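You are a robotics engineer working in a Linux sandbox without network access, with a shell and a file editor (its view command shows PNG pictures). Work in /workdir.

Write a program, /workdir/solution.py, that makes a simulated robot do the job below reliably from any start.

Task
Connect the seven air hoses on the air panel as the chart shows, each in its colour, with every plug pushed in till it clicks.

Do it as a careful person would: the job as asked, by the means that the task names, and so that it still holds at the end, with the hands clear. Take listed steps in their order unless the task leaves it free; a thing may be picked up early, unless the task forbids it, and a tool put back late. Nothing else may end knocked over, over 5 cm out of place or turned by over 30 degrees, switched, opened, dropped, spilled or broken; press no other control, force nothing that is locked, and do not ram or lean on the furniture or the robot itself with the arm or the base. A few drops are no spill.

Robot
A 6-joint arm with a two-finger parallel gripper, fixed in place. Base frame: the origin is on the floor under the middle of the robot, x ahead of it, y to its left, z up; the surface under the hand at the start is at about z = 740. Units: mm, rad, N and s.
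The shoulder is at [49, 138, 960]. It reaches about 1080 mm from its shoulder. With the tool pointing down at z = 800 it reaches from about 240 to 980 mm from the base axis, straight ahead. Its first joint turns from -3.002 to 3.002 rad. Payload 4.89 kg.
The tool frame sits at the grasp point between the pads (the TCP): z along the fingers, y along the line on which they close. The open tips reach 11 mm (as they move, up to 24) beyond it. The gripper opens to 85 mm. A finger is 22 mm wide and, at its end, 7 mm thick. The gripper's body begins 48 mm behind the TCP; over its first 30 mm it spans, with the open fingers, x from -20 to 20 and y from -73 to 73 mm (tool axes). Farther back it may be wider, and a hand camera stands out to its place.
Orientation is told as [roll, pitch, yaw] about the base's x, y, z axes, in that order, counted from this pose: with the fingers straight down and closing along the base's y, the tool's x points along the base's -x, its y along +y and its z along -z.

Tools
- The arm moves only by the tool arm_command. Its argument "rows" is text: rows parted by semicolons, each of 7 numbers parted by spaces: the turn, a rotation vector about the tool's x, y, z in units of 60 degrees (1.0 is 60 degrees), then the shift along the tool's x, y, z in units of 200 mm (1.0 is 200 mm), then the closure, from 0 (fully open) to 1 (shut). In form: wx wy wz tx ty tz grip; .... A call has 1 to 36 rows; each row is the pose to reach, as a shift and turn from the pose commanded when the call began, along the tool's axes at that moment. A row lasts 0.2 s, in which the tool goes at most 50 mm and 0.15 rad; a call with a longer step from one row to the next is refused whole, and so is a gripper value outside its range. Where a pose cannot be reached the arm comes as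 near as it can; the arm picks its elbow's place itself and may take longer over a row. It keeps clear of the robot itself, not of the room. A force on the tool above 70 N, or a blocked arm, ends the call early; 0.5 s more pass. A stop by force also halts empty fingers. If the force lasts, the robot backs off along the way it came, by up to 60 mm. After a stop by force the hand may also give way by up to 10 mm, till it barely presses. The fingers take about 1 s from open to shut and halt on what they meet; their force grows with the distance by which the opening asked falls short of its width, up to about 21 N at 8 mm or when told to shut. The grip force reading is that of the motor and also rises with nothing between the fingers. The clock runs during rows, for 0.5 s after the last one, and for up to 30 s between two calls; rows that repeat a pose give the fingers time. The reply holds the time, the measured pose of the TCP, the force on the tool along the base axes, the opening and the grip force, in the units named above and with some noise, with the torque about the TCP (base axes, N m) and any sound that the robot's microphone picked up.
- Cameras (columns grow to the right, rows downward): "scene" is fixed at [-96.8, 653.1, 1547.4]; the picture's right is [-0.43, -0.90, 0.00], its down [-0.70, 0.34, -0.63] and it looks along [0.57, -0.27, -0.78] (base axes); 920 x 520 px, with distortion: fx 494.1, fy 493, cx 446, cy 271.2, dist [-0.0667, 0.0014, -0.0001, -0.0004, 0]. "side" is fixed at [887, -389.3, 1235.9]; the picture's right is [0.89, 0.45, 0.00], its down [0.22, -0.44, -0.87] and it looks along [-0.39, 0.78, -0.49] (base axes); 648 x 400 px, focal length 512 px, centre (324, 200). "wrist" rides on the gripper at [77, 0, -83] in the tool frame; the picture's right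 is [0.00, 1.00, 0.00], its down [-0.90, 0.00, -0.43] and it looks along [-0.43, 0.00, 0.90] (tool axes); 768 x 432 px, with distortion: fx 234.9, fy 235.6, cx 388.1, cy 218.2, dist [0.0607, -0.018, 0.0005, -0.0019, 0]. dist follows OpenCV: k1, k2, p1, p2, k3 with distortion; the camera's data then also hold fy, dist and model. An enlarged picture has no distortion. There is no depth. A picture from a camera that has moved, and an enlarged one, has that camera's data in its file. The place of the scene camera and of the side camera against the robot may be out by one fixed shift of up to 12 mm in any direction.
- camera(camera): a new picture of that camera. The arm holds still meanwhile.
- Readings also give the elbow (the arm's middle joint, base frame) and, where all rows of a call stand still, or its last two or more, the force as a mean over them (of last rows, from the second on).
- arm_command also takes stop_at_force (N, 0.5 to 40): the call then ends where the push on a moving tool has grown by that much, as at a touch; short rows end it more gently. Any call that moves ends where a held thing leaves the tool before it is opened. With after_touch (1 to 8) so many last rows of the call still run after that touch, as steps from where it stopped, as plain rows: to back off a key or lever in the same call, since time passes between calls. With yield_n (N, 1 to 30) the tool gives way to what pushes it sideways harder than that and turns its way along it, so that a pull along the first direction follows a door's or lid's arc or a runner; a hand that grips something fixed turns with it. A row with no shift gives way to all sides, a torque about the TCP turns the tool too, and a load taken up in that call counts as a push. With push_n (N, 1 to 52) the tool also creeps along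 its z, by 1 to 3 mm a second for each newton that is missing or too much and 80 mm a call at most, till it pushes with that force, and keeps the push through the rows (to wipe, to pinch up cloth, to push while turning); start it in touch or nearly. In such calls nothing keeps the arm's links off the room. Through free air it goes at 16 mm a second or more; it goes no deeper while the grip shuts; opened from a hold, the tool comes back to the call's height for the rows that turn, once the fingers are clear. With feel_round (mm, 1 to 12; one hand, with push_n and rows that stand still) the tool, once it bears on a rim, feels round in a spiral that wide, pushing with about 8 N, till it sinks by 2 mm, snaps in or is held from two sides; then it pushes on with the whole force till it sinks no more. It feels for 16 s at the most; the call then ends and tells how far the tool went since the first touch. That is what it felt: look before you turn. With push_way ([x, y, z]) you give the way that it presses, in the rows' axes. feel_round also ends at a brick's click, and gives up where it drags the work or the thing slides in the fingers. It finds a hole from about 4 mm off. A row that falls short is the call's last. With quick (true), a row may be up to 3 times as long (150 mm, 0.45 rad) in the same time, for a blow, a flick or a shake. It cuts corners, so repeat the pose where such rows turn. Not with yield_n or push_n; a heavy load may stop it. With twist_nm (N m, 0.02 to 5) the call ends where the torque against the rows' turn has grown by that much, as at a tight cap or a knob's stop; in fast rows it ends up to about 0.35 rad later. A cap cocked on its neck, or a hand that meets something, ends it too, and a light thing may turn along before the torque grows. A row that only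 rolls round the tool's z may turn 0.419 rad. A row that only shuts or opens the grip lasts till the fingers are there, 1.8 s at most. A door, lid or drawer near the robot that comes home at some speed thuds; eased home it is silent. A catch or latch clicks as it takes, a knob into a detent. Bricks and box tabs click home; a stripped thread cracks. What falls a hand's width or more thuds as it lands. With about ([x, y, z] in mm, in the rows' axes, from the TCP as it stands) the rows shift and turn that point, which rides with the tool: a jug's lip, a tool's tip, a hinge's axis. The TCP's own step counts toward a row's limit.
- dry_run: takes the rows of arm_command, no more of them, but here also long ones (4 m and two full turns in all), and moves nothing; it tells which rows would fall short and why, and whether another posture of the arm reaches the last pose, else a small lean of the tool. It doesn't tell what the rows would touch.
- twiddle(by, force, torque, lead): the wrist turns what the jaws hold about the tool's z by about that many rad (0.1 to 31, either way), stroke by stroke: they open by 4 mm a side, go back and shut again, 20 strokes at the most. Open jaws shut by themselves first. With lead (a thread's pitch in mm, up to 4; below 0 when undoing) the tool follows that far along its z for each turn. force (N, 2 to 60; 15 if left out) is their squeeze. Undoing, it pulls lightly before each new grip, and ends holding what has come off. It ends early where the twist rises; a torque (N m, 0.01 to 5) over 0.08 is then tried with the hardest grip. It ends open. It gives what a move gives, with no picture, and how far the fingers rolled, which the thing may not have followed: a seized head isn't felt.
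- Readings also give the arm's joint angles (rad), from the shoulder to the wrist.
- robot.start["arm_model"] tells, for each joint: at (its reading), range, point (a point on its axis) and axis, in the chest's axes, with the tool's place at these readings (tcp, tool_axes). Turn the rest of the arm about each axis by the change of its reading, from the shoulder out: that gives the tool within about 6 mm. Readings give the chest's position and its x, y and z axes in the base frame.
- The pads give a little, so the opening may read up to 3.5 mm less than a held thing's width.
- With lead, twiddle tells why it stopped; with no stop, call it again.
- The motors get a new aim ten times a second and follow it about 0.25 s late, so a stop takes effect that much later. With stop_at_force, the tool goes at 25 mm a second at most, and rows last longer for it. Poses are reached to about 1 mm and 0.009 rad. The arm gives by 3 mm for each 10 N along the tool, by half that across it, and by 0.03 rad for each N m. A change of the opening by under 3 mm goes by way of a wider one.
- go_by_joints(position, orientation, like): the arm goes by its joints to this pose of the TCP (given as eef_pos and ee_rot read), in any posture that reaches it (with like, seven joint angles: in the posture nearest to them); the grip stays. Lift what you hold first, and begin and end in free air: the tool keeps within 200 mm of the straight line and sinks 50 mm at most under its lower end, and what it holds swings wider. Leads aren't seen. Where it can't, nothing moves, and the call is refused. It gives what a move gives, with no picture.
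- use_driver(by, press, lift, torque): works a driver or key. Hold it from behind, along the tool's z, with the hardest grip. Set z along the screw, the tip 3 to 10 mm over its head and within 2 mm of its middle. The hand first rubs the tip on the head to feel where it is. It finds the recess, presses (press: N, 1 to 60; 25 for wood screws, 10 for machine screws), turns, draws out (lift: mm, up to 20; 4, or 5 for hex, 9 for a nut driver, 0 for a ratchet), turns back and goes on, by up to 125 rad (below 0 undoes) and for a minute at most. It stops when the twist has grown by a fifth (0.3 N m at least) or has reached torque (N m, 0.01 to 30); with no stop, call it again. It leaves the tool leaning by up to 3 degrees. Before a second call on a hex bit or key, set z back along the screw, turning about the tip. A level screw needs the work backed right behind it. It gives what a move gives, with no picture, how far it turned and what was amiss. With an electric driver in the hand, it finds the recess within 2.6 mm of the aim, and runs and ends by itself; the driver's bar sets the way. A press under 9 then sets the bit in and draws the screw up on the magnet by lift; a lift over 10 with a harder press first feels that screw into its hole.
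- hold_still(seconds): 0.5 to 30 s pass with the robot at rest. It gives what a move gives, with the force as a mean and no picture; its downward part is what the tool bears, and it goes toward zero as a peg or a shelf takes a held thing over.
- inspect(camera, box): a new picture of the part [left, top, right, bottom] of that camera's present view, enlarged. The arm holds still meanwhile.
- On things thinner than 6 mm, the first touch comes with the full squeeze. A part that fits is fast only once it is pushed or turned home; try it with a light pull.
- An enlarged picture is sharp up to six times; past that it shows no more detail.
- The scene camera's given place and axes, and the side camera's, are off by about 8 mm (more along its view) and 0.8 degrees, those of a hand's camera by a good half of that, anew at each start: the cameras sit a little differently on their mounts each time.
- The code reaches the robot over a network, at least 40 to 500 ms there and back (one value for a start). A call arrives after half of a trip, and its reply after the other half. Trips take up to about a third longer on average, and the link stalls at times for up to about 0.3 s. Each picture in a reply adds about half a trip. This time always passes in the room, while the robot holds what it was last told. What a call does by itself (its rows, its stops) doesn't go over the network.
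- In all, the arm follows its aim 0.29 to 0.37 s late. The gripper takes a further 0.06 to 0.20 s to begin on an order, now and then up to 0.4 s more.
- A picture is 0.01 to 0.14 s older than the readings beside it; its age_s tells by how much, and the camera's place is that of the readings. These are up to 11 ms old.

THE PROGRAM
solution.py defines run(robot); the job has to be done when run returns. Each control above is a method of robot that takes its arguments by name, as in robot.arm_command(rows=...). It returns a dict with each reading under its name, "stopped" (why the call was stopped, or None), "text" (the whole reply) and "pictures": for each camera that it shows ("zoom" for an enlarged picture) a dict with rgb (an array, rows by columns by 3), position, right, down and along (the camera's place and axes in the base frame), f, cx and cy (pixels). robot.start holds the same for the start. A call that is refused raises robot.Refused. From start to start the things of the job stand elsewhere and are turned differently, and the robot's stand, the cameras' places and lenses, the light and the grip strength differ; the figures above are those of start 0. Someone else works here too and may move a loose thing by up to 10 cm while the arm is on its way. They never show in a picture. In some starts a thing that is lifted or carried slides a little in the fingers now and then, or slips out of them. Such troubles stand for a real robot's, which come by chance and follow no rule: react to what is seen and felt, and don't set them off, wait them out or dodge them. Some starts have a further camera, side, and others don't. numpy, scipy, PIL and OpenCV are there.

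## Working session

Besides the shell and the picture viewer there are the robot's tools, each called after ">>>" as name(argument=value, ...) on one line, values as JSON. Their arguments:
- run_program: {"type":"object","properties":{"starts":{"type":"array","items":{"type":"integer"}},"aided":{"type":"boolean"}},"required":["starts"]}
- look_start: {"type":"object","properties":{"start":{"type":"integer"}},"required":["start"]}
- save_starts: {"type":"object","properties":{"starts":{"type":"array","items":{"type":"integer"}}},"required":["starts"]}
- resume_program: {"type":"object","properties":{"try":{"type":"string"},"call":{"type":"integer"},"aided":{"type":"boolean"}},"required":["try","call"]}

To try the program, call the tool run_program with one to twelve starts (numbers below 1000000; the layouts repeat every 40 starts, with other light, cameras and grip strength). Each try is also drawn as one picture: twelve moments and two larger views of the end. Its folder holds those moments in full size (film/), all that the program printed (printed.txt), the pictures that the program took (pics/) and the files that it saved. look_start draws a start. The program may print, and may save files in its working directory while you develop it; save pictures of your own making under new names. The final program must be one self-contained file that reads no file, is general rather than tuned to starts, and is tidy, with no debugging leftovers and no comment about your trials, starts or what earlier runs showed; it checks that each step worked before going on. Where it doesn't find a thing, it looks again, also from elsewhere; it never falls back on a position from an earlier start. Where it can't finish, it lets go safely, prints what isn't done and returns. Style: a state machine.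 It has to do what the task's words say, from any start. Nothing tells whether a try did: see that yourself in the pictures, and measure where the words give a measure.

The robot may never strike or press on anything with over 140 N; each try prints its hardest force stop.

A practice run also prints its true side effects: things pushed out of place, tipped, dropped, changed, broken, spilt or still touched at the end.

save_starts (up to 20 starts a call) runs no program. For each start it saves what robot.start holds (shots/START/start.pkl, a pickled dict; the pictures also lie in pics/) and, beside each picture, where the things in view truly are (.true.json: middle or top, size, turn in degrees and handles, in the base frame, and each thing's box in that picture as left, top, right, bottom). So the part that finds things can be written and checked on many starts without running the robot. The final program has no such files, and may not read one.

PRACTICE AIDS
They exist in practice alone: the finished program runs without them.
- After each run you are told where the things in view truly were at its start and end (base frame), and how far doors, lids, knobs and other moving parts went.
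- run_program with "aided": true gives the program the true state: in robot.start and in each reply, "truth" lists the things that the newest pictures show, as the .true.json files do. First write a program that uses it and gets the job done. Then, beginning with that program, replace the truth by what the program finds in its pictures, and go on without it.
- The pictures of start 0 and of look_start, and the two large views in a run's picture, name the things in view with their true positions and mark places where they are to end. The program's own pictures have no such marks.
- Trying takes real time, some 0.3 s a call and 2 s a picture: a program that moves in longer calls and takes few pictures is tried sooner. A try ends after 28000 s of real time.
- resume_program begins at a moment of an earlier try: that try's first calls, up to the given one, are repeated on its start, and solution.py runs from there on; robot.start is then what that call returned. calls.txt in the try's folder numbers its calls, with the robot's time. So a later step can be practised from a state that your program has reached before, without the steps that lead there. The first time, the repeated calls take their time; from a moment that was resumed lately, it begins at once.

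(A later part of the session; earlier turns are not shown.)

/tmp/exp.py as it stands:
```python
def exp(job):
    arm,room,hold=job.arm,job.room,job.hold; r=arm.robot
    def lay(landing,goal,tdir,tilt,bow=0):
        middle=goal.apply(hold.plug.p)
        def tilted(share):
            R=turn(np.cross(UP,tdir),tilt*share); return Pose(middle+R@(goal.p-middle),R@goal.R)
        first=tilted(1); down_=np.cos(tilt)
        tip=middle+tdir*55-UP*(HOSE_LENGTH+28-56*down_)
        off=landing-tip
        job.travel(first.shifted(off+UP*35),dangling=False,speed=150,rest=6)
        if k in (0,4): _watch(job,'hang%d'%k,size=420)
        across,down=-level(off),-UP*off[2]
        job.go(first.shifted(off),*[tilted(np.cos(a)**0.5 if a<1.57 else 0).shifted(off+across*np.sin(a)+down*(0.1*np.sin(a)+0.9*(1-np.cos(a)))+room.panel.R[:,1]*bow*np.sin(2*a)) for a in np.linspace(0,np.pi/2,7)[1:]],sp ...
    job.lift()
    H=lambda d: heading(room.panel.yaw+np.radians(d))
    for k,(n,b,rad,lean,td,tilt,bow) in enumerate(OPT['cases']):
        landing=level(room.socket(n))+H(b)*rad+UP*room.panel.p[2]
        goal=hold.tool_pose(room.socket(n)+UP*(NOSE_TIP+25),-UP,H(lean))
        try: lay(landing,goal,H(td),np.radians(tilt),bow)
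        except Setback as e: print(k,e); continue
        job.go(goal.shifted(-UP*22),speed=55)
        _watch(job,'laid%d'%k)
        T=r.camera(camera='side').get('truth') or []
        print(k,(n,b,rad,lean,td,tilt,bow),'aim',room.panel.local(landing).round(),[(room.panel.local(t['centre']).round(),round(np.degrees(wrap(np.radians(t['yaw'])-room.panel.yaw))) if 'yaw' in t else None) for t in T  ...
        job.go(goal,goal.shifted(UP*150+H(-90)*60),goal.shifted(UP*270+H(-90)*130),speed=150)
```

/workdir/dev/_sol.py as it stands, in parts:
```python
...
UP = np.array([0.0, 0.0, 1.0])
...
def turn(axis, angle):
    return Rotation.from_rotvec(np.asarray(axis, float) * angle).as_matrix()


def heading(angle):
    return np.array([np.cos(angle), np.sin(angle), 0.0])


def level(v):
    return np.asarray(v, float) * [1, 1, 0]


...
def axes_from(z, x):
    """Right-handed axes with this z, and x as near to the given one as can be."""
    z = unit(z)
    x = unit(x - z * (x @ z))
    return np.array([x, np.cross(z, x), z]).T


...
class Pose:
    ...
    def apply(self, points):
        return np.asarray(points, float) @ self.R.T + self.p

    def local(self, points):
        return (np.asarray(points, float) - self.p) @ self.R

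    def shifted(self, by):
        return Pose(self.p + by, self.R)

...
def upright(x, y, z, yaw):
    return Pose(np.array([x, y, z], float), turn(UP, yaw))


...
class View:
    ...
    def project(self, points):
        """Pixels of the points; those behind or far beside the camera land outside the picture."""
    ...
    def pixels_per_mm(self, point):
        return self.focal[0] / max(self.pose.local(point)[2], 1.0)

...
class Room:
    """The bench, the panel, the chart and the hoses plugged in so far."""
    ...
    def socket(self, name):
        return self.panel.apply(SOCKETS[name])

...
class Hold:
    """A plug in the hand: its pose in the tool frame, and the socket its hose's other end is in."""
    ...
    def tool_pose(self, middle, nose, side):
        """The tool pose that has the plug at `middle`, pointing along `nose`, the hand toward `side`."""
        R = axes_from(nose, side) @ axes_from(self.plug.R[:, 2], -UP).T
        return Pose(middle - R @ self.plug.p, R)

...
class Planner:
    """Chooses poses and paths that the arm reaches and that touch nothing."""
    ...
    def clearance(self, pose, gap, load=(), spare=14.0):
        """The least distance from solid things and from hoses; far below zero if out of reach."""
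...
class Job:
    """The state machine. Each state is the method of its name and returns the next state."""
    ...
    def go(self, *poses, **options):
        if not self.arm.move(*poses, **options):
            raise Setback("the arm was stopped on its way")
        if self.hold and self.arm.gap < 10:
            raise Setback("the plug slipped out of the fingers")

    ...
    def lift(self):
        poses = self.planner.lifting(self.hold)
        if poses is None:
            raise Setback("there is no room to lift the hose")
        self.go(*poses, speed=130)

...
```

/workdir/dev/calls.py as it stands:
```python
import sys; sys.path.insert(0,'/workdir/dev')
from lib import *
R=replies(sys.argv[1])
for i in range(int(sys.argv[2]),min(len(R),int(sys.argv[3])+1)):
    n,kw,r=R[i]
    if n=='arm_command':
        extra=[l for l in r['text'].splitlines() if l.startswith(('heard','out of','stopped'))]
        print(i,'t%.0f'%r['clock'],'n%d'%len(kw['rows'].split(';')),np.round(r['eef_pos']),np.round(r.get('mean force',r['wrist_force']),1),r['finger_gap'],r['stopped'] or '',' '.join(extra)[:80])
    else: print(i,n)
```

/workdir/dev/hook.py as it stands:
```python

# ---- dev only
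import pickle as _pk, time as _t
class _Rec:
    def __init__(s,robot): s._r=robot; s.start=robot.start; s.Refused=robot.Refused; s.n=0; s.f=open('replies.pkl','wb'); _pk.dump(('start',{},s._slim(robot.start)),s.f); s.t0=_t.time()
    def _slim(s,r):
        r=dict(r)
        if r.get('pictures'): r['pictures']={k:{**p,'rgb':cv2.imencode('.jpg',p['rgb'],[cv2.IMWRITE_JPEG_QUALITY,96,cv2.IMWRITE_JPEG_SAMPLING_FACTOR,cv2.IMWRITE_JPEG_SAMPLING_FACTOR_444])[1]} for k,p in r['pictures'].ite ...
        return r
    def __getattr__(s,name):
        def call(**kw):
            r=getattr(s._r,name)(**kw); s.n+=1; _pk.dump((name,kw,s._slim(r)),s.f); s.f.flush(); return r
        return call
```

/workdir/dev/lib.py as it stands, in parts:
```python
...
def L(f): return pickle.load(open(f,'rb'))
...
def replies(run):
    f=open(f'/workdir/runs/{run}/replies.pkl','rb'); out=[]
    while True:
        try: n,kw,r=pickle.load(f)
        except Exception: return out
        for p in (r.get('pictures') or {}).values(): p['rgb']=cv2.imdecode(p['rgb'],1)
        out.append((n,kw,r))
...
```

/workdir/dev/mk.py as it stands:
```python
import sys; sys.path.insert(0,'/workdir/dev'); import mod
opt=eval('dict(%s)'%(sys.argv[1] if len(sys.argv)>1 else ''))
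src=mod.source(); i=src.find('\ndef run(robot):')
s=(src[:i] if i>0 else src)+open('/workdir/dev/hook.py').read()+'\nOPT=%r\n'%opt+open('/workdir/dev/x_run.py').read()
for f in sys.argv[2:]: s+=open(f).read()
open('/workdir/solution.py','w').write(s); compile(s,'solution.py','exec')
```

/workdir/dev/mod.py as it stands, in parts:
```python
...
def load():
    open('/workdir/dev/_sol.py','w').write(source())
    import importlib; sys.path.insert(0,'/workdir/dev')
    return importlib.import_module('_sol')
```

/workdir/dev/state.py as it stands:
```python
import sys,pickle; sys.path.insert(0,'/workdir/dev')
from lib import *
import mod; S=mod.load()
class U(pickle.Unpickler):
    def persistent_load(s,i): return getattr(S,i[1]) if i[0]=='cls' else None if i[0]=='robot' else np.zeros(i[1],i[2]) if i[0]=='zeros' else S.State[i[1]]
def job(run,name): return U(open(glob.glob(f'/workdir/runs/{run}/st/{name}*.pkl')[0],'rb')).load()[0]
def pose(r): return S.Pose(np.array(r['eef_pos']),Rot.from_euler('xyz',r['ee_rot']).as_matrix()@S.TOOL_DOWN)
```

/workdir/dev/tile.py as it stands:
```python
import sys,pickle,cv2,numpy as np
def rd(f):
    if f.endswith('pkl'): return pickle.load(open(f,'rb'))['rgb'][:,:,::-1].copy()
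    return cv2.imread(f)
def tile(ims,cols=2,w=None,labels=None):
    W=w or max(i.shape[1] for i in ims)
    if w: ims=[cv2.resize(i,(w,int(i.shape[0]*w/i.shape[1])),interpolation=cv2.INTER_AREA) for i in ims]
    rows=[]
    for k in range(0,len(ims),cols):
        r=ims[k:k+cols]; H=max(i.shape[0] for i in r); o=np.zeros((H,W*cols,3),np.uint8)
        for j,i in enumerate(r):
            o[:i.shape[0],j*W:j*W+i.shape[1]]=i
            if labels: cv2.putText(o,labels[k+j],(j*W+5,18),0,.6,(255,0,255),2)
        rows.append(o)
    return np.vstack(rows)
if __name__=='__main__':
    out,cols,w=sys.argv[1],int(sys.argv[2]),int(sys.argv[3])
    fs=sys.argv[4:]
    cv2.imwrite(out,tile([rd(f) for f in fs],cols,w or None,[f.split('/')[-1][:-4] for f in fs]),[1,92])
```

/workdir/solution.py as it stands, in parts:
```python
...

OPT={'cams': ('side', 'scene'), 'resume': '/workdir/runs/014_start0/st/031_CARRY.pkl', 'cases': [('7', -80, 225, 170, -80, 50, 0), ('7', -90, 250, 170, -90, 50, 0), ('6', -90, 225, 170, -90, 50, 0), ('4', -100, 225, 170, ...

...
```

View /workdir/view/a.jpg

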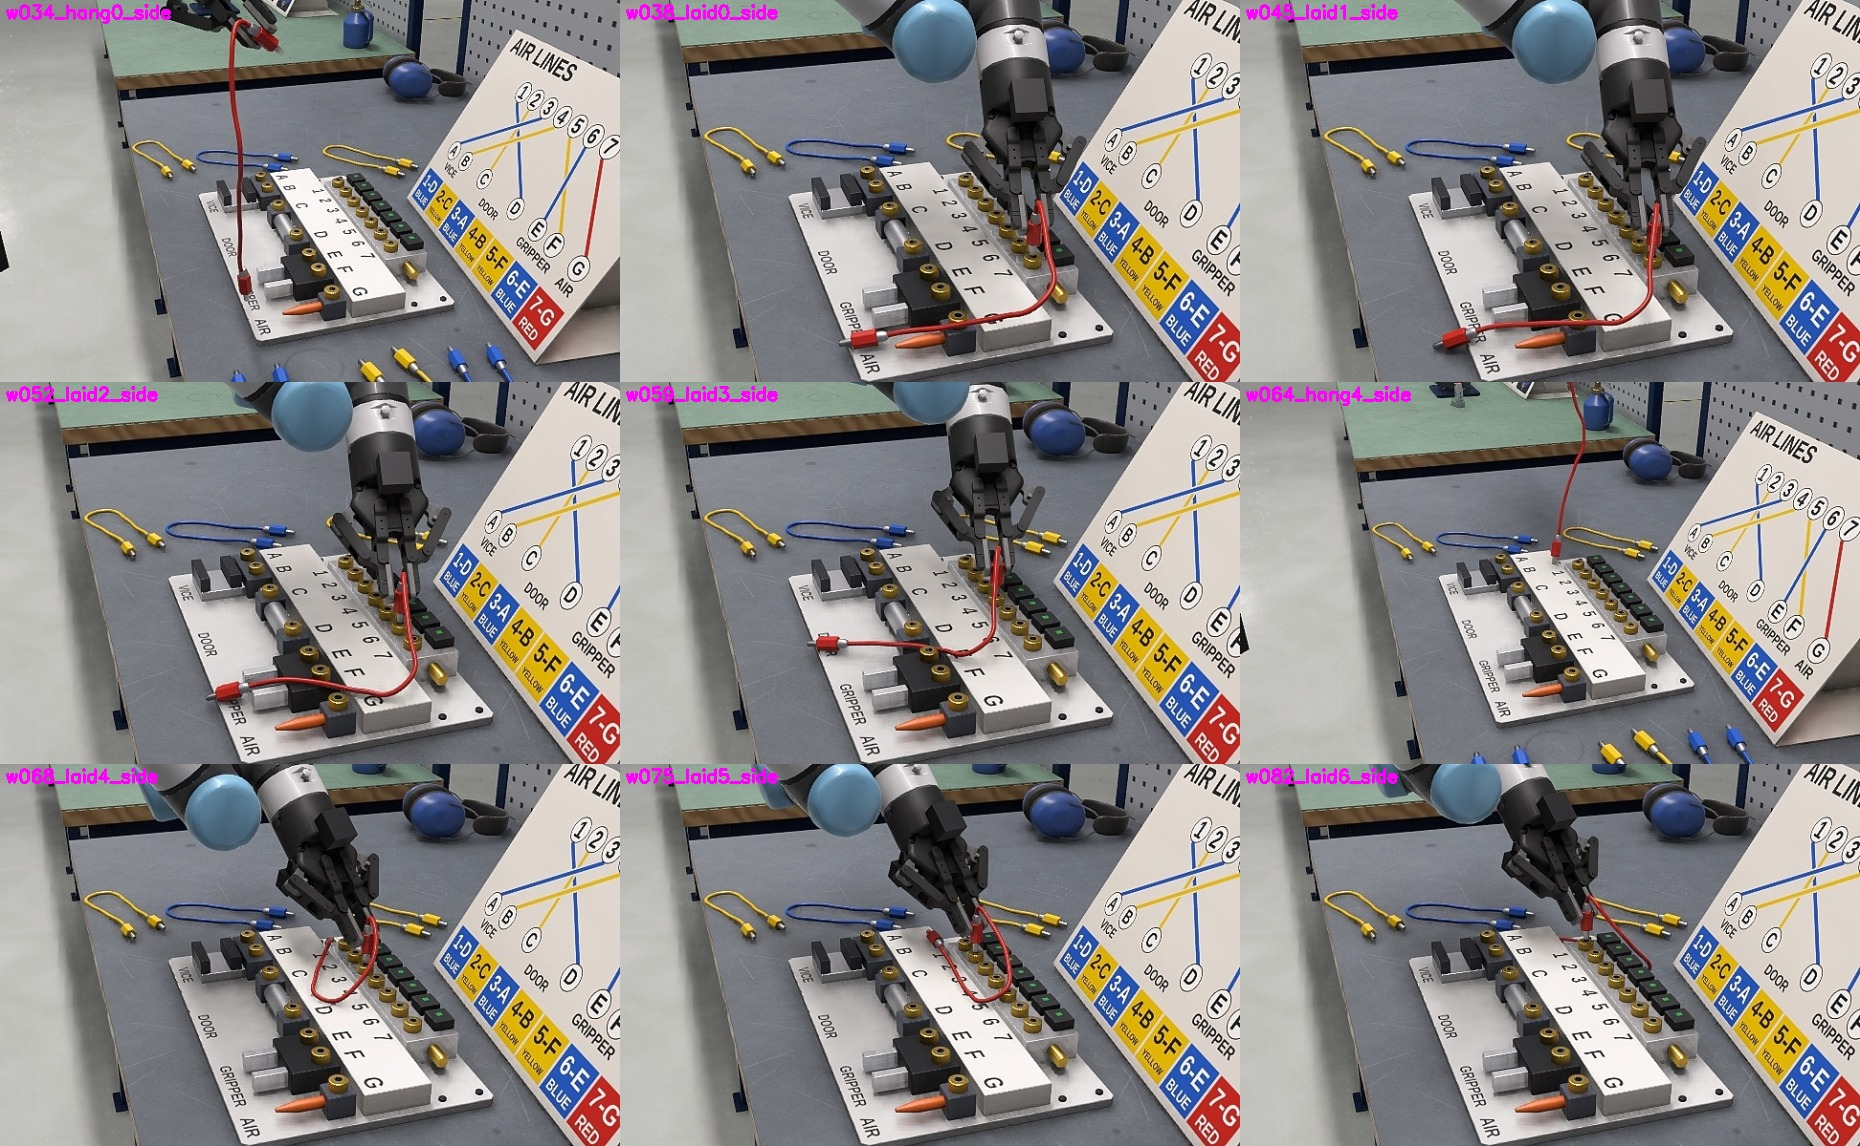

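```bash
cd /workdir; cd runs/015_start0; python3 ../../dev/tile.py ../../view/a.jpg 2 760 w035_hang0_scene.jpg w039_laid0_scene.jpg w065_hang4_scene.jpg w060_laid3_scene.jpg
```

```text
(no output)
```

View /workdir/view/a.jpg

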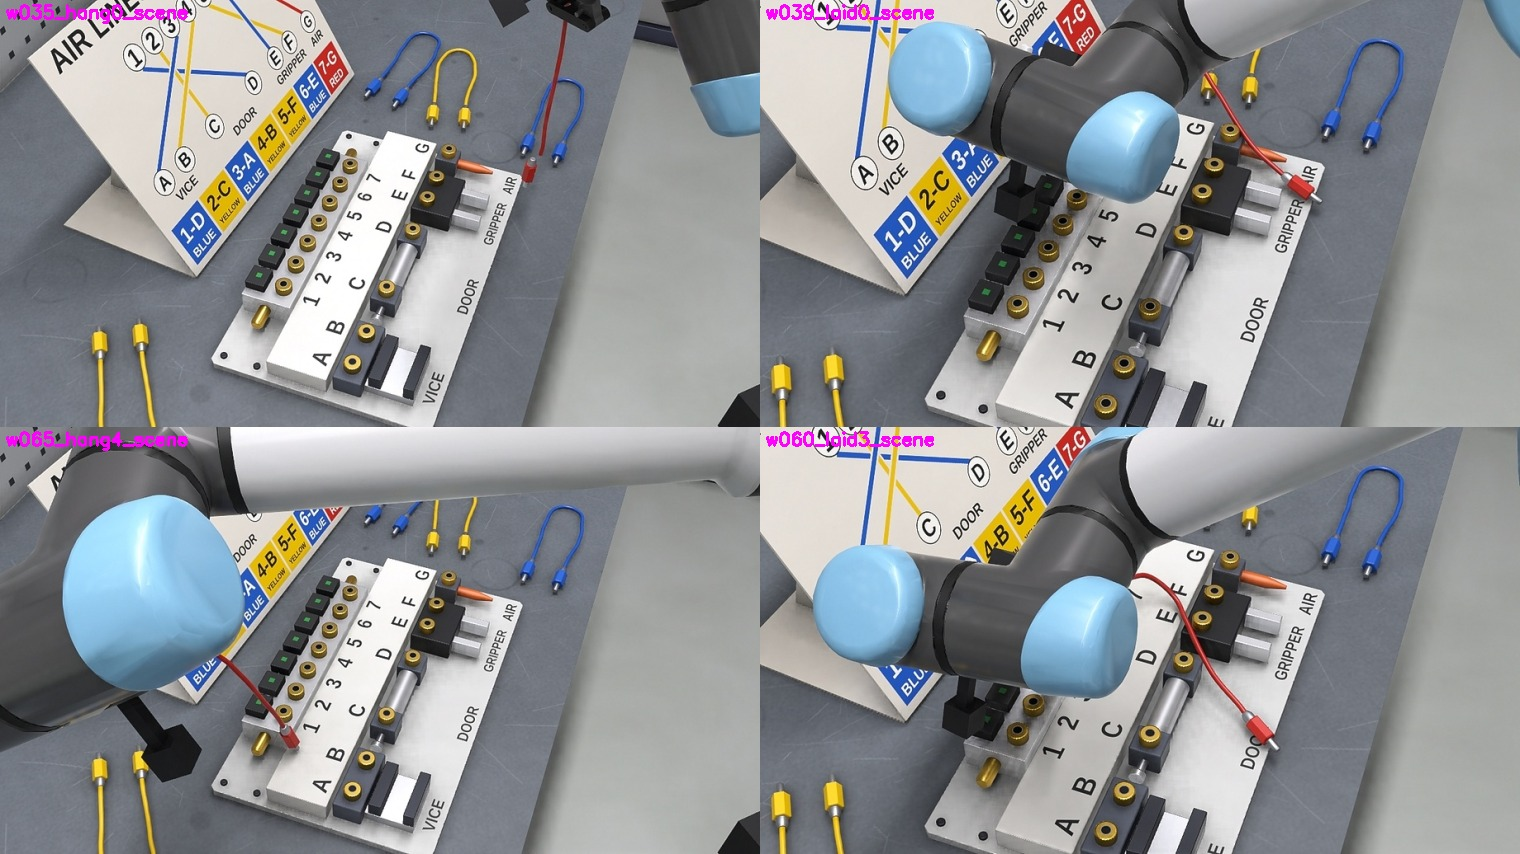

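```bash
cd /workdir; cat > /tmp/t2.py <<'E'
from state import *
R=replies('015_start0')
for i,(n,kw,r) in enumerate(R[:12]):
    T=r.get('truth'); print(i,n,kw.get('camera'),T and len(T),T and [t['name'] for t in T if 'red' in t['name']])
# reach of letter sockets with steep grasps, and of rolled poses, in all layouts
j=job('014_start0','031_CARRY'); print(j.hold.plug.p, j.hold.plug.R)
P=pickle.load(open('/workdir/dev/panels.pkl','rb')); print(type(P),list(P.items())[:1] if isinstance(P,dict) else P[:1])
E
dev/py /tmp/t2.py; cat dev/mod.py; cat dev/t_panel.py | head -20
```

```text
0 start None 16 []
1 arm_command None 16 []
2 arm_command None 16 []
3 arm_command None 16 []
4 inspect side 16 []
5 inspect scene 16 []
6 arm_command None 16 []
7 arm_command None 16 []
8 inspect side 16 []
9 inspect scene 16 []
10 camera side 16 []
11 arm_command None 16 []
[-1.61  0.   24.03] [[ 0.71 -0.    0.7 ]
 [ 0.    1.    0.  ]
 [-0.7   0.    0.71]]
<class 'dict'> [((0, 'scene'), (0.7552999258041382, array([559.4 , 411.63, 740.  ]), -0.8115781021773636))]
import glob,types,sys
def source(): return ''.join(open(f).read() for f in sorted(glob.glob('/workdir/src/*.py')))
def load():
    open('/workdir/dev/_sol.py','w').write(source())
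    import importlib; sys.path.insert(0,'/workdir/dev')
    return importlib.import_module('_sol')
from lib import *
import mod,time; S=mod.load()
out={}
for i in range(40):
    s=L(f'shots/{i}/start.pkl'); line=f'{i}'
    for c in ('scene','side','wrist'):
        t=time.time(); v=S.View(s['pictures'][c]); sc,p=S.find_panel(v); out[i,c]=(sc,p.p,p.yaw)
        line+=f' | {sc:.2f} {p.p[0]:.0f} {p.p[1]:.0f} {np.degrees(S.wrap(p.yaw)):.1f}'
    print(line,'%.1f'%(time.time()-t))
pickle.dump(out,open('dev/panels.pkl','wb'))
```

```bash
cd /workdir; cat > dev/lay.py <<'E'
from state import *
_P=pickle.load(open('/workdir/dev/panels.pkl','rb'))
class FakeRobot:
    Refused=Exception
    def __init__(s,i): s.start=L(f'/workdir/shots/{i}/start.pkl')
def world(i):
    j=S.Job(FakeRobot(i)); sc,p,yaw=max((_P[i,c] for c in ('scene','side','wrist')),key=lambda t:t[0])
    j.room=S.Room(S.upright(*p,np.radians(-45))); j.planner=S.Planner(j.arm,j.room)
    j.room.chart=S.Pose(j.room.panel.apply([45,95,0]),j.room.panel.R)
    return j
def held(slant,along=0.0,bite=7):
    a=np.radians(slant); nose=np.array([np.sin(a),0,np.cos(a)]); top=np.array([np.cos(a),0,-np.sin(a)])
    if slant<60: along=8.5-11*np.sin(a)
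    p=np.array([0,0,24.])-nose*along+top*(bite-11*abs(np.cos(a)))
    return S.Hold(S.Pose(p,S.axes_from(nose,-S.UP)))
E
cat > /tmp/t2.py <<'E'
from lay import *
W=[world(i) for i in range(40)]
print(job('014_start0','031_CARRY').room.panel.local(job('014_start0','031_CARRY').room.chart.p), held(45).plug.p)
for slant in (45,60,68,75):
    h=held(slant); line=f'{slant}: '
    for l in 'ABCDEFG':
        c=[j.planner.clearance(h.tool_pose(j.room.socket(l)+S.UP*12,-S.UP,S.heading(j.room.panel.yaw-np.pi/2)),24)[0] for j in W]
        c=np.array(c); line+=f'{l} {int((c<-100).sum())}/{c[c>-100].min() if (c>-100).any() else 0:.1f}  '
    print(line)
h=held(45)
for lean in (170,160,150,140,130):
    line=f'lean {lean}: '
    for l in '1234567':
        c=np.array([j.planner.clearance(h.tool_pose(j.room.socket(l)+S.UP*12,-S.UP,S.heading(j.room.panel.yaw+np.radians(lean))),24)[0] for j in W])
        line+=f'{l} {int((c<-100).sum())}/{c[c>-100].min() if (c>-100).any() else 0:.1f}  '
    print(line)
for roll in (60,80,100,120):
  line=f'roll {roll}: '
  for u in (-115,0,150):
    c=[]
    for j in W:
        P=j.room.panel; nose=P.R[:,1]; side=S.turn(nose,-np.radians(roll))@S.UP
        c.append(j.planner.clearance(h.tool_pose(P.apply([u,-190,335]),nose,side),16)[0])
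    line+=f'{u} {int((np.array(c)<-100).sum())} '
  print(line,side@P.R)
E
dev/py /tmp/t2.py
```

```text
[113.  99.   0.] [-1.06  0.   24.04]
45: A 0/4.5  B 0/4.5  C 0/4.5  D 0/4.5  E 0/4.5  F 0/4.5  G 0/4.5  
60: A 0/3.6  B 0/3.6  C 0/3.6  D 0/3.6  E 0/3.6  F 0/3.6  G 0/3.6  
68: A 0/-2.3  B 0/-2.2  C 0/-1.9  D 0/-0.9  E 0/-0.1  F 0/0.6  G 0/1.8  
75: A 6/-37.8  B 6/-37.7  C 3/-37.6  D 1/-37.1  E 0/-36.6  F 0/-36.2  G 0/-35.6  
lean 170: 1 2/1.0  2 1/1.0  3 1/1.0  4 1/1.0  5 1/1.0  6 0/1.0  7 0/1.0  
lean 160: 1 4/1.0  2 3/1.0  3 3/1.0  4 3/1.0  5 2/1.0  6 2/1.0  7 3/1.0  
lean 150: 1 9/1.0  2 8/1.0  3 8/1.0  4 8/1.0  5 8/1.0  6 8/1.0  7 8/1.0  
lean 140: 1 11/1.0  2 11/1.0  3 11/1.0  4 11/1.0  5 11/1.0  6 13/1.0  7 13/1.0  
lean 130: 1 19/1.0  2 19/1.0  3 19/1.0  4 18/1.0  5 18/1.0  6 19/1.0  7 19/1.0  
roll 60: -115 0 0 0 150 0  [-0.87 -0.    0.5 ]
roll 80: -115 0 0 0 150 0  [-0.98 -0.    0.17]
roll 100: -115 1 0 2 150 3  [-0.98 -0.   -0.17]
roll 120: -115 36 0 34 150 28  [-0.87 -0.   -0.5 ]
```

```bash
cd /workdir; python3 - <<'E'
s=open('/tmp/exp.py').read()
a=s.index("        T=r.camera"); b=s.index("        job.go(goal,goal.shifted")
s=s[:a]+s[b:]
s=s.replace("job.go(goal,goal.shifted(UP*150+H(-90)*60),goal.shifted(UP*270+H(-90)*130),speed=150)","job.go(goal,hold.tool_pose(level(goal.p)+H(-90)*150+UP*1110,H(20),UP),speed=150)")
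s=s.replace("if k in (0,4)","if k in (0,2)")
open('/tmp/exp.py','w').write(s)
E
python3 dev/mk.py "cams=('side','scene'),resume='/workdir/runs/014_start0/st/031_CARRY.pkl',cases=[('7',-80,245,170,-80,90,0),('6',-90,245,170,-90,90,0),('4',-80,245,170,-80,90,0),('3',-85,245,170,-85,90,0),('1',-95,245,170,-95,90,0),('1',-95,245,190,-95,90,0)]" /tmp/exp.py
```

```text
(no output)
```

>>> resume_program(try="014_start0", call=31)

```text
start 0: the program ran to its end; ended at 152 s after 33 calls; force stops 0; side effects: ap red hose6 a is still touched; picture: runs/016_start0/film.png
truly, at the start (base frame, mm): blue air hose middle [221.0, 602.0, 745.0]; blue hose plug middle [314.0, 576.0, 747.0], turned -99.0 degrees; blue hose plug middle [319.0, 619.0, 747.0], turned 160.0 degrees; yellow air hose middle [780.0, 110.0, 744.0]; yellow hose plug middle [689.0, 144.0, 747.0], turned 125.0 degrees; yellow hose plug middle [713.0, 182.0, 747.0], turned 129.0 degrees; blue air hose middle [657.0, 7.0, 744.0]; blue hose plug middle [576.0, 63.0, 747.0], turned 137.0 degrees; blue hose plug middle [608.0, 93.0, 747.0], turned 134.0 degrees; yellow air hose middle [96.0, 529.0, 744.0]; yellow hose plug middle [173.0, 463.0, 747.0], turned 165.0 degrees; yellow hose plug middle [188.0, 504.0, 747.0], turned 140.0 degrees; yellow air hose middle [425.0, 688.0, 744.0]; yellow hose plug middle [515.0, 648.0, 747.0], turned 177.0 degrees; yellow hose plug middle [524.0, 691.0, 747.0], turned 162.0 degrees; blue air hose middle [841.0, 145.0, 744.0]
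truly, at the end (base frame, mm): blue air hose middle [223.0, 564.0, 744.0]; blue hose plug middle [316.0, 560.0, 747.0], turned -120.0 degrees; blue hose plug middle [316.0, 610.0, 747.0], turned -164.0 degrees; yellow air hose middle [780.0, 110.0, 744.0]; yellow hose plug middle [689.0, 144.0, 747.0], turned 125.0 degrees; yellow hose plug middle [713.0, 182.0, 747.0], turned 129.0 degrees; blue air hose middle [657.0, 7.0, 744.0]; blue hose plug middle [576.0, 63.0, 747.0], turned 137.0 degrees; blue hose plug middle [608.0, 93.0, 747.0], turned 134.0 degrees; yellow air hose middle [96.0, 529.0, 744.0]; yellow hose plug middle [173.0, 463.0, 747.0], turned 169.0 degrees; yellow hose plug middle [188.0, 504.0, 747.0], turned 118.0 degrees; yellow air hose middle [425.0, 688.0, 744.0]; yellow hose plug middle [515.0, 648.0, 747.0], turned 177.0 degrees; yellow hose plug middle [524.0, 691.0, 747.0], turned 162.0 degrees; blue air hose middle [841.0, 145.0, 744.0]
joined [] clock 151.9 real 181
```

```bash
cd /workdir/runs/016_start0; cat log.txt; python3 ../../dev/tile.py ../../view/a.jpg 4 480 *hang0* *hang2* *laid*
```

```text
4 there is no clear way
5 there is no clear way
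```

View /workdir/view/a.jpg

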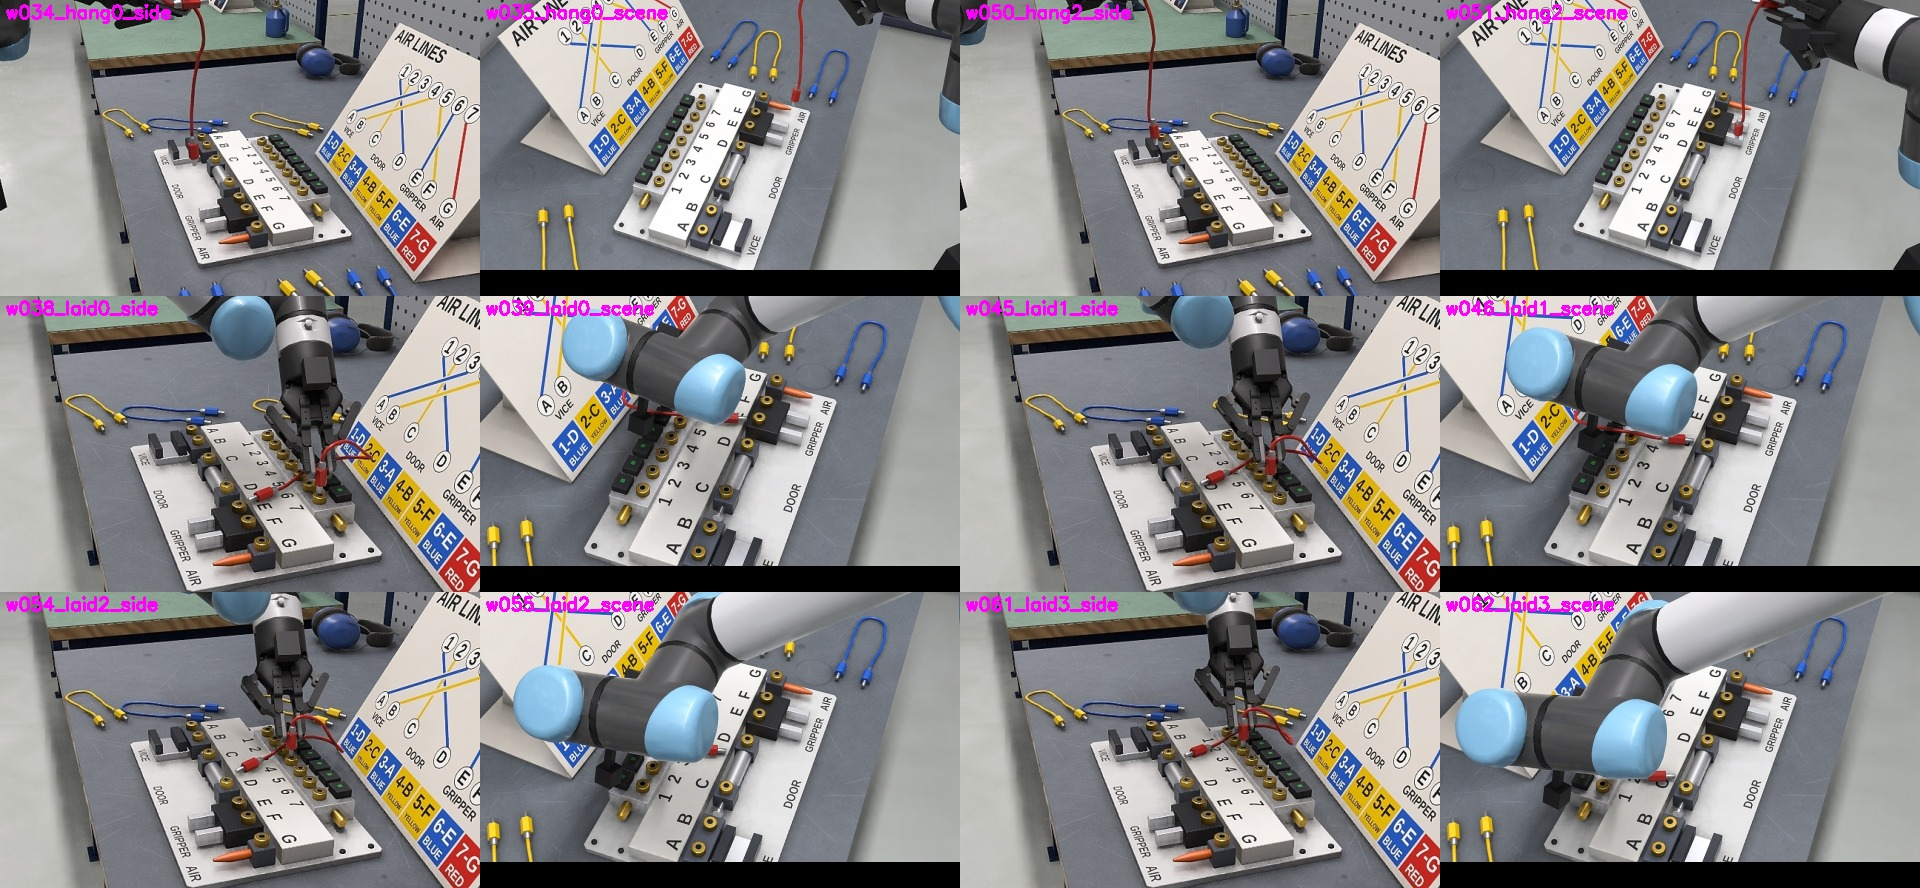

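```bash
cd /workdir/runs/016_start0; python3 ../../dev/tile.py ../../view/a.jpg 2 800 *hang2* *laid2*; ls film; python3 ../../dev/calls.py 016_start0 1 12
```

```text
00_44s.png
01_50s.png
02_67s.png
03_75s.png
04_83s.png
05_92s.png
06_109s.png
07_118s.png
08_126s.png
09_134s.png
10_152s.png
11_152s.png
1 t50 n17 [ 246.  512. 1150.] [-0.4  0.2 -1.3] 16.1  
2 t58 n36 [ 481.  206. 1114.] [-0.1 -0.4 -0.4] 16.1  
3 t60 n9 [ 498.  184. 1110.] [ 0.1 -0.1 -0.2] 16.1  
4 inspect
5 inspect
6 t67 n26 [619. 359. 855.] [ 0.5  0.2 -0.6] 16.1  
7 t68 n2 [619. 359. 834.] [ 0.   0.3 -0.5] 16.1  
8 inspect
9 inspect
10 t75 n30 [ 499.  259. 1128.] [0.8 0.  0. ] 16.1  
11 t83 n36 [ 450.  236. 1108.] [ 0.4  0.1 -0.4] 16.1  
12 t86 n9 [ 448.  234. 1107.] [ 0.1  0.3 -0.4] 16.1  
```

View /workdir/view/a.jpg

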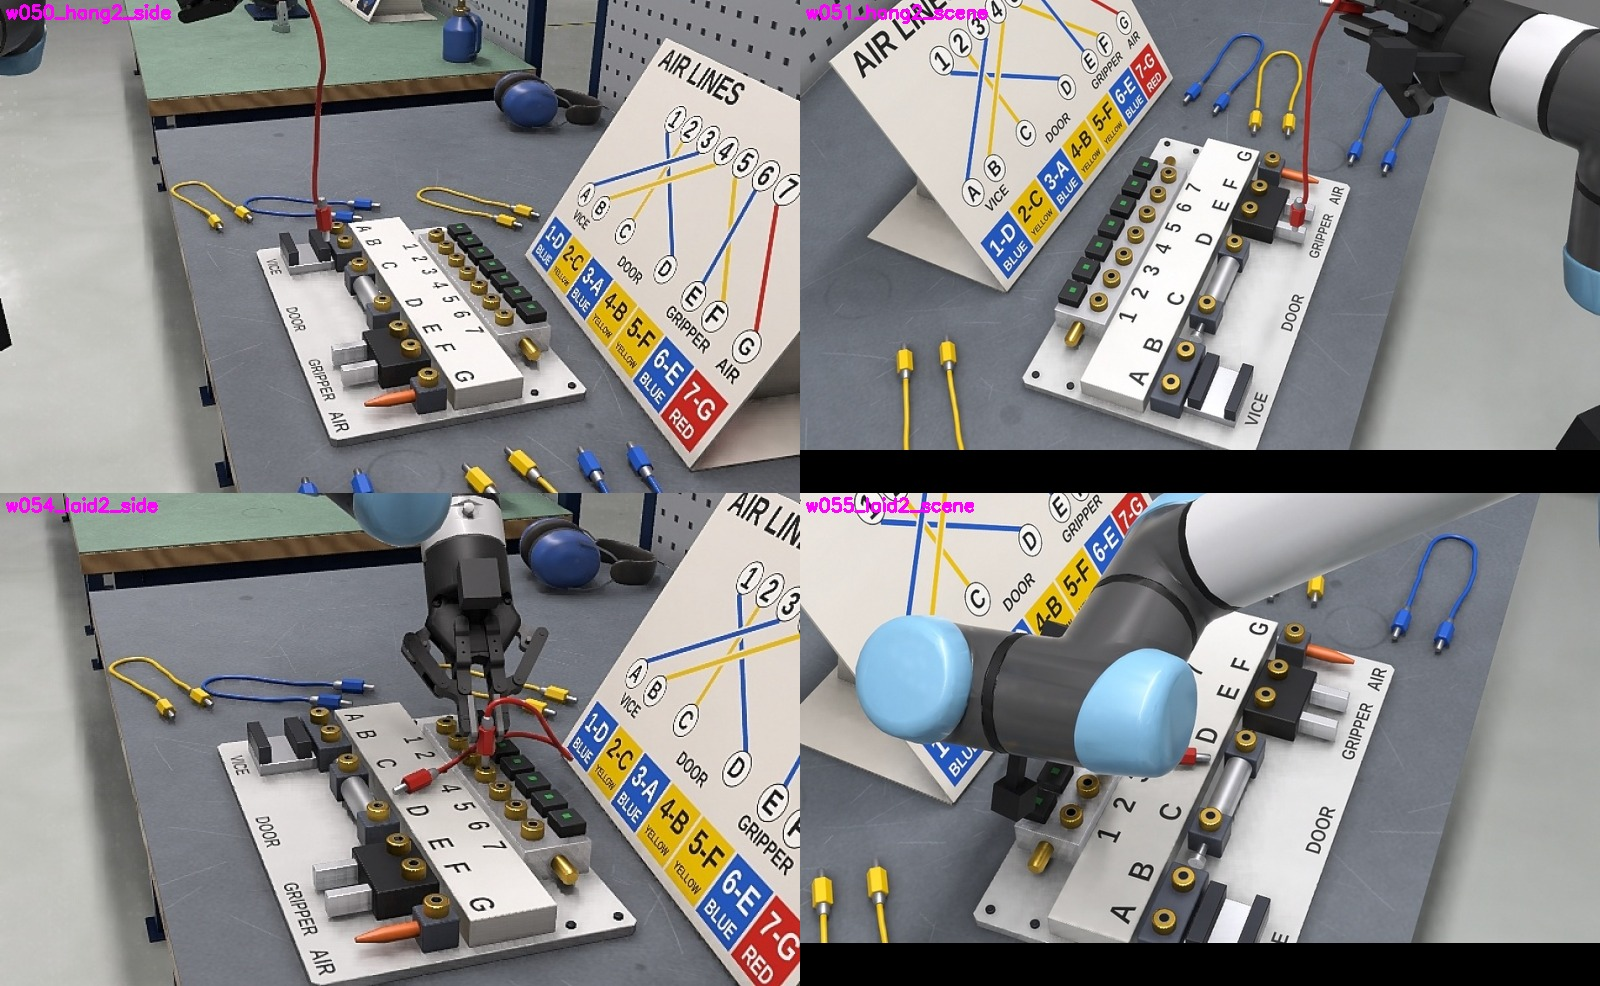

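View /workdir/runs/016_start0/film.png

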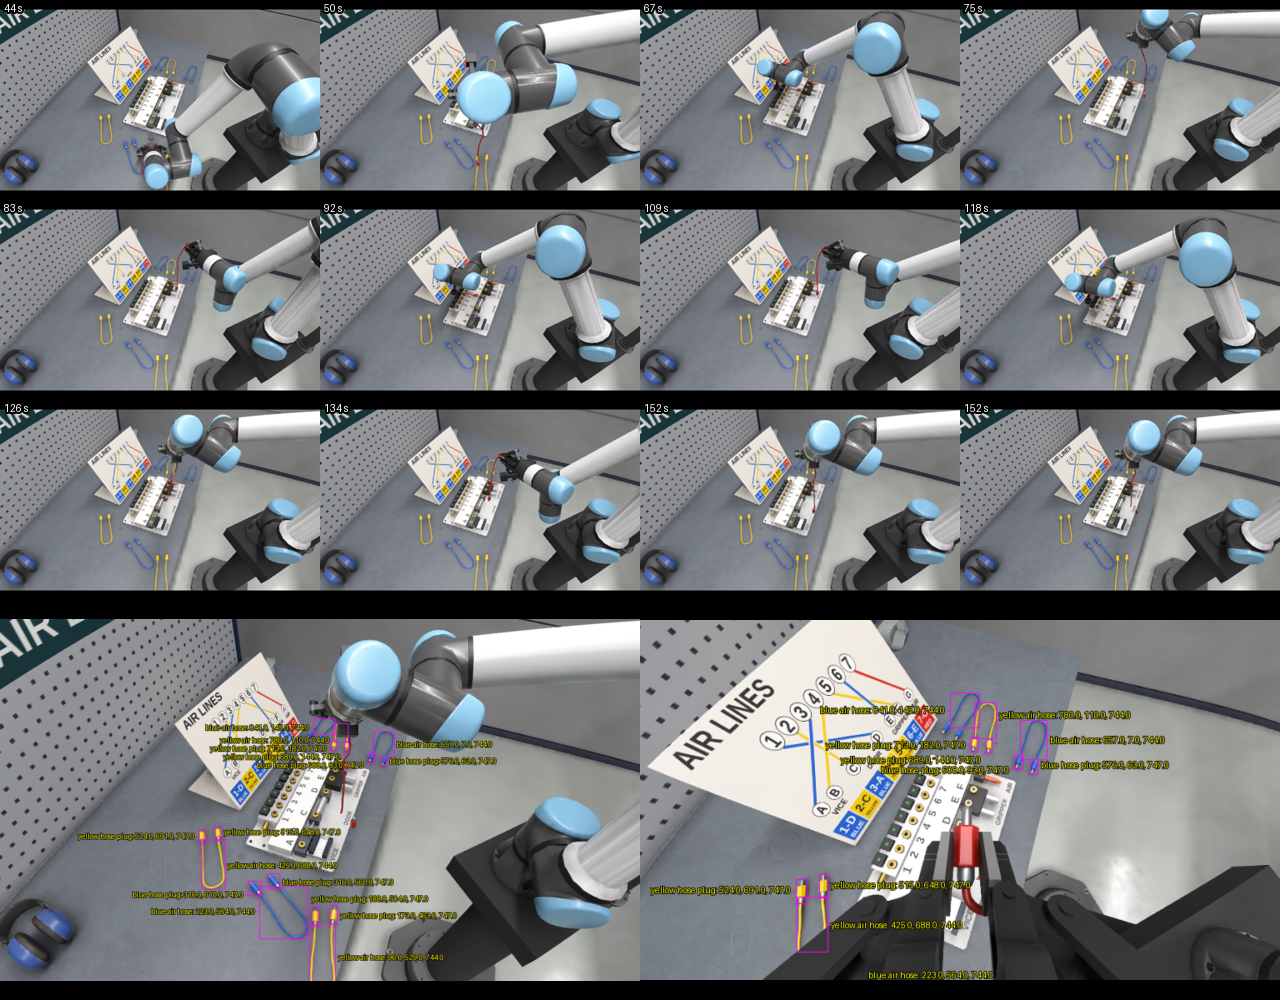

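```bash
cd /workdir; cat > /tmp/exp2.py <<'E'

def exp(job):
    arm,room,hold=job.arm,job.room,job.hold; r=arm.robot; P=room.panel
    c=P.apply([150,-350,215]); k=[0]
    def shot(tag):
        for cam in ('side','scene'):
            v=arm.first_views[cam]; m=c-UP*50; px=v.project(m); h=190*v.pixels_per_mm(m); hy=h*v.size[1]/v.size[0]
            box=[int(max(0,px[0]-h)),int(max(0,px[1]-hy)),int(min(v.size[0],px[0]+h)),int(min(v.size[1],px[1]+hy))]
            cv2.imwrite(f'x{k[0]}_{tag}_{cam}.jpg',r.inspect(camera=cam,box=box)['pictures']['zoom']['rgb'][:,:,::-1])
        k[0]+=1
    job.lift()
    nose=P.R[:,1]
    def pose(roll,dip=0):
        n=nose*np.cos(np.radians(dip))-UP*np.sin(np.radians(dip)); top=UP*np.cos(np.radians(dip))+nose*np.sin(np.radians(dip))
        return hold.tool_pose(c,n,turn(n,-np.radians(roll))@top)
    job.go(hold.tool_pose(P.apply([-50,-200,400]),P.R[:,0],UP),hold.tool_pose(P.apply([150,-250,400]),nose+P.R[:,0],UP),pose(0).shifted(UP*160),pose(0),speed=130,rest=5); shot('flat')
    job.go(pose(20),pose(40),speed=60,rest=5); shot('roll40')
    job.go(pose(60),pose(80),speed=60,rest=5); shot('roll80')
    r.hold_still(seconds=10); shot('wait')
    job.go(pose(80,20),pose(80,45),speed=60,rest=5); shot('dip45')
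    job.go(pose(80,70),pose(80,90),speed=60,rest=5); shot('dip90')
    job.go(pose(80,70),pose(80,45),pose(80,20),pose(80),speed=60,rest=5); shot('back')
E
python3 dev/mk.py "resume='/workdir/runs/014_start0/st/031_CARRY.pkl'" /tmp/exp2.py; cat > /tmp/t3.py <<'E'
from state import *
j=job('014_start0','031_CARRY'); P=j.room.panel; c=P.apply([150,-350,215]); nose=P.R[:,1]; UP=S.UP
for cam in ('side','scene'): print(j.arm.first_views[cam].project(c), P.local(j.arm.first_views[cam].pose.p))
for roll,dip in ((0,0),(40,0),(80,0),(80,45),(80,90)):
    n=nose*np.cos(np.radians(dip))-UP*np.sin(np.radians(dip)); top=UP*np.cos(np.radians(dip))+nose*np.sin(np.radians(dip))
    print(j.planner.clearance(j.hold.tool_pose(c,n,S.turn(n,-np.radians(roll))@top),16))
E
dev/py /tmp/t3.py
```

```text
[159.3  156.73] [ 802.17 -337.02  495.57]
[612.86 173.74] [-630.5  -293.23  807.07]
(-1000.0, -1000.0)
(-1000.0, -1000.0)
(-1000.0, -1000.0)
(-1000.0, -1000.0)
(np.float64(206.2016105909887), np.float64(1000.0))
```

```bash
cd /workdir; sed -i 's/014_start0/014_start35/' /tmp/t3.py; dev/py /tmp/t3.py; python3 dev/mk.py "resume='/workdir/runs/014_start35/st/031_CARRY.pkl'" /tmp/exp2.py
```

```text
[249.88 183.31] [1009.19 -759.2   485.36]
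[607.29 184.16] [-1041.05  -423.84   798.96]
(np.float64(209.70756324157935), np.float64(1000.0))
(np.float64(201.30394408535517), np.float64(1000.0))
(np.float64(80.98450157799857), np.float64(1000.0))
(np.float64(199.635154818194), np.float64(1000.0))
(np.float64(206.2509219546762), np.float64(1000.0))
```

>>> resume_program(try="014_start35", call=31)

```text
start 35: the program ran to its end; ended at 118 s after 24 calls; force stops 0; side effects: ap red hose6 a is still touched; picture: runs/017_start35/film.png
truly, at the start (base frame, mm): blue air hose middle [532.0, 609.0, 744.0]; blue hose plug middle [572.0, 519.0, 747.0], turned 131.0 degrees; blue hose plug middle [607.0, 545.0, 747.0], turned 126.0 degrees; yellow air hose middle [1012.0, 48.0, 744.0]; yellow hose plug middle [922.0, 86.0, 747.0], turned 150.0 degrees; yellow hose plug middle [948.0, 122.0, 747.0], turned 140.0 degrees; blue air hose middle [943.0, -34.0, 744.0]; blue hose plug middle [855.0, 8.0, 747.0], turned 145.0 degrees; blue hose plug middle [882.0, 43.0, 747.0], turned 142.0 degrees; yellow air hose middle [388.0, 490.0, 744.0]; yellow hose plug middle [423.0, 398.0, 747.0], turned 132.0 degrees; yellow hose plug middle [459.0, 422.0, 747.0], turned 117.0 degrees; yellow air hose middle [671.0, 725.0, 744.0]; yellow hose plug middle [722.0, 641.0, 747.0], turned 143.0 degrees; yellow hose plug middle [754.0, 671.0, 747.0], turned 127.0 degrees; blue air hose middle [1065.0, 103.0, 744.0]
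truly, at the end (base frame, mm): blue air hose middle [532.0, 609.0, 744.0]; blue hose plug middle [572.0, 519.0, 747.0], turned 131.0 degrees; blue hose plug middle [607.0, 545.0, 747.0], turned 126.0 degrees; yellow air hose middle [1012.0, 48.0, 744.0]; yellow hose plug middle [922.0, 86.0, 747.0], turned 150.0 degrees; yellow hose plug middle [948.0, 122.0, 747.0], turned 140.0 degrees; blue air hose middle [943.0, -34.0, 744.0]; blue hose plug middle [855.0, 8.0, 747.0], turned 145.0 degrees; blue hose plug middle [882.0, 43.0, 747.0], turned 142.0 degrees; yellow air hose middle [388.0, 490.0, 744.0]; yellow hose plug middle [423.0, 398.0, 747.0], turned 132.0 degrees; yellow hose plug middle [459.0, 422.0, 747.0], turned 117.0 degrees; yellow air hose middle [671.0, 725.0, 744.0]; yellow hose plug middle [722.0, 641.0, 747.0], turned 143.0 degrees; yellow hose plug middle [754.0, 671.0, 747.0], turned 127.0 degrees; blue air hose middle [1065.0, 103.0, 744.0]
joined [] clock 117.0 real 144
```

```bash
cd /workdir/runs/017_start35; cat log.txt; python3 ../../dev/tile.py ../../view/a.jpg 4 480 x*jpg
```

```text
(no output)
```

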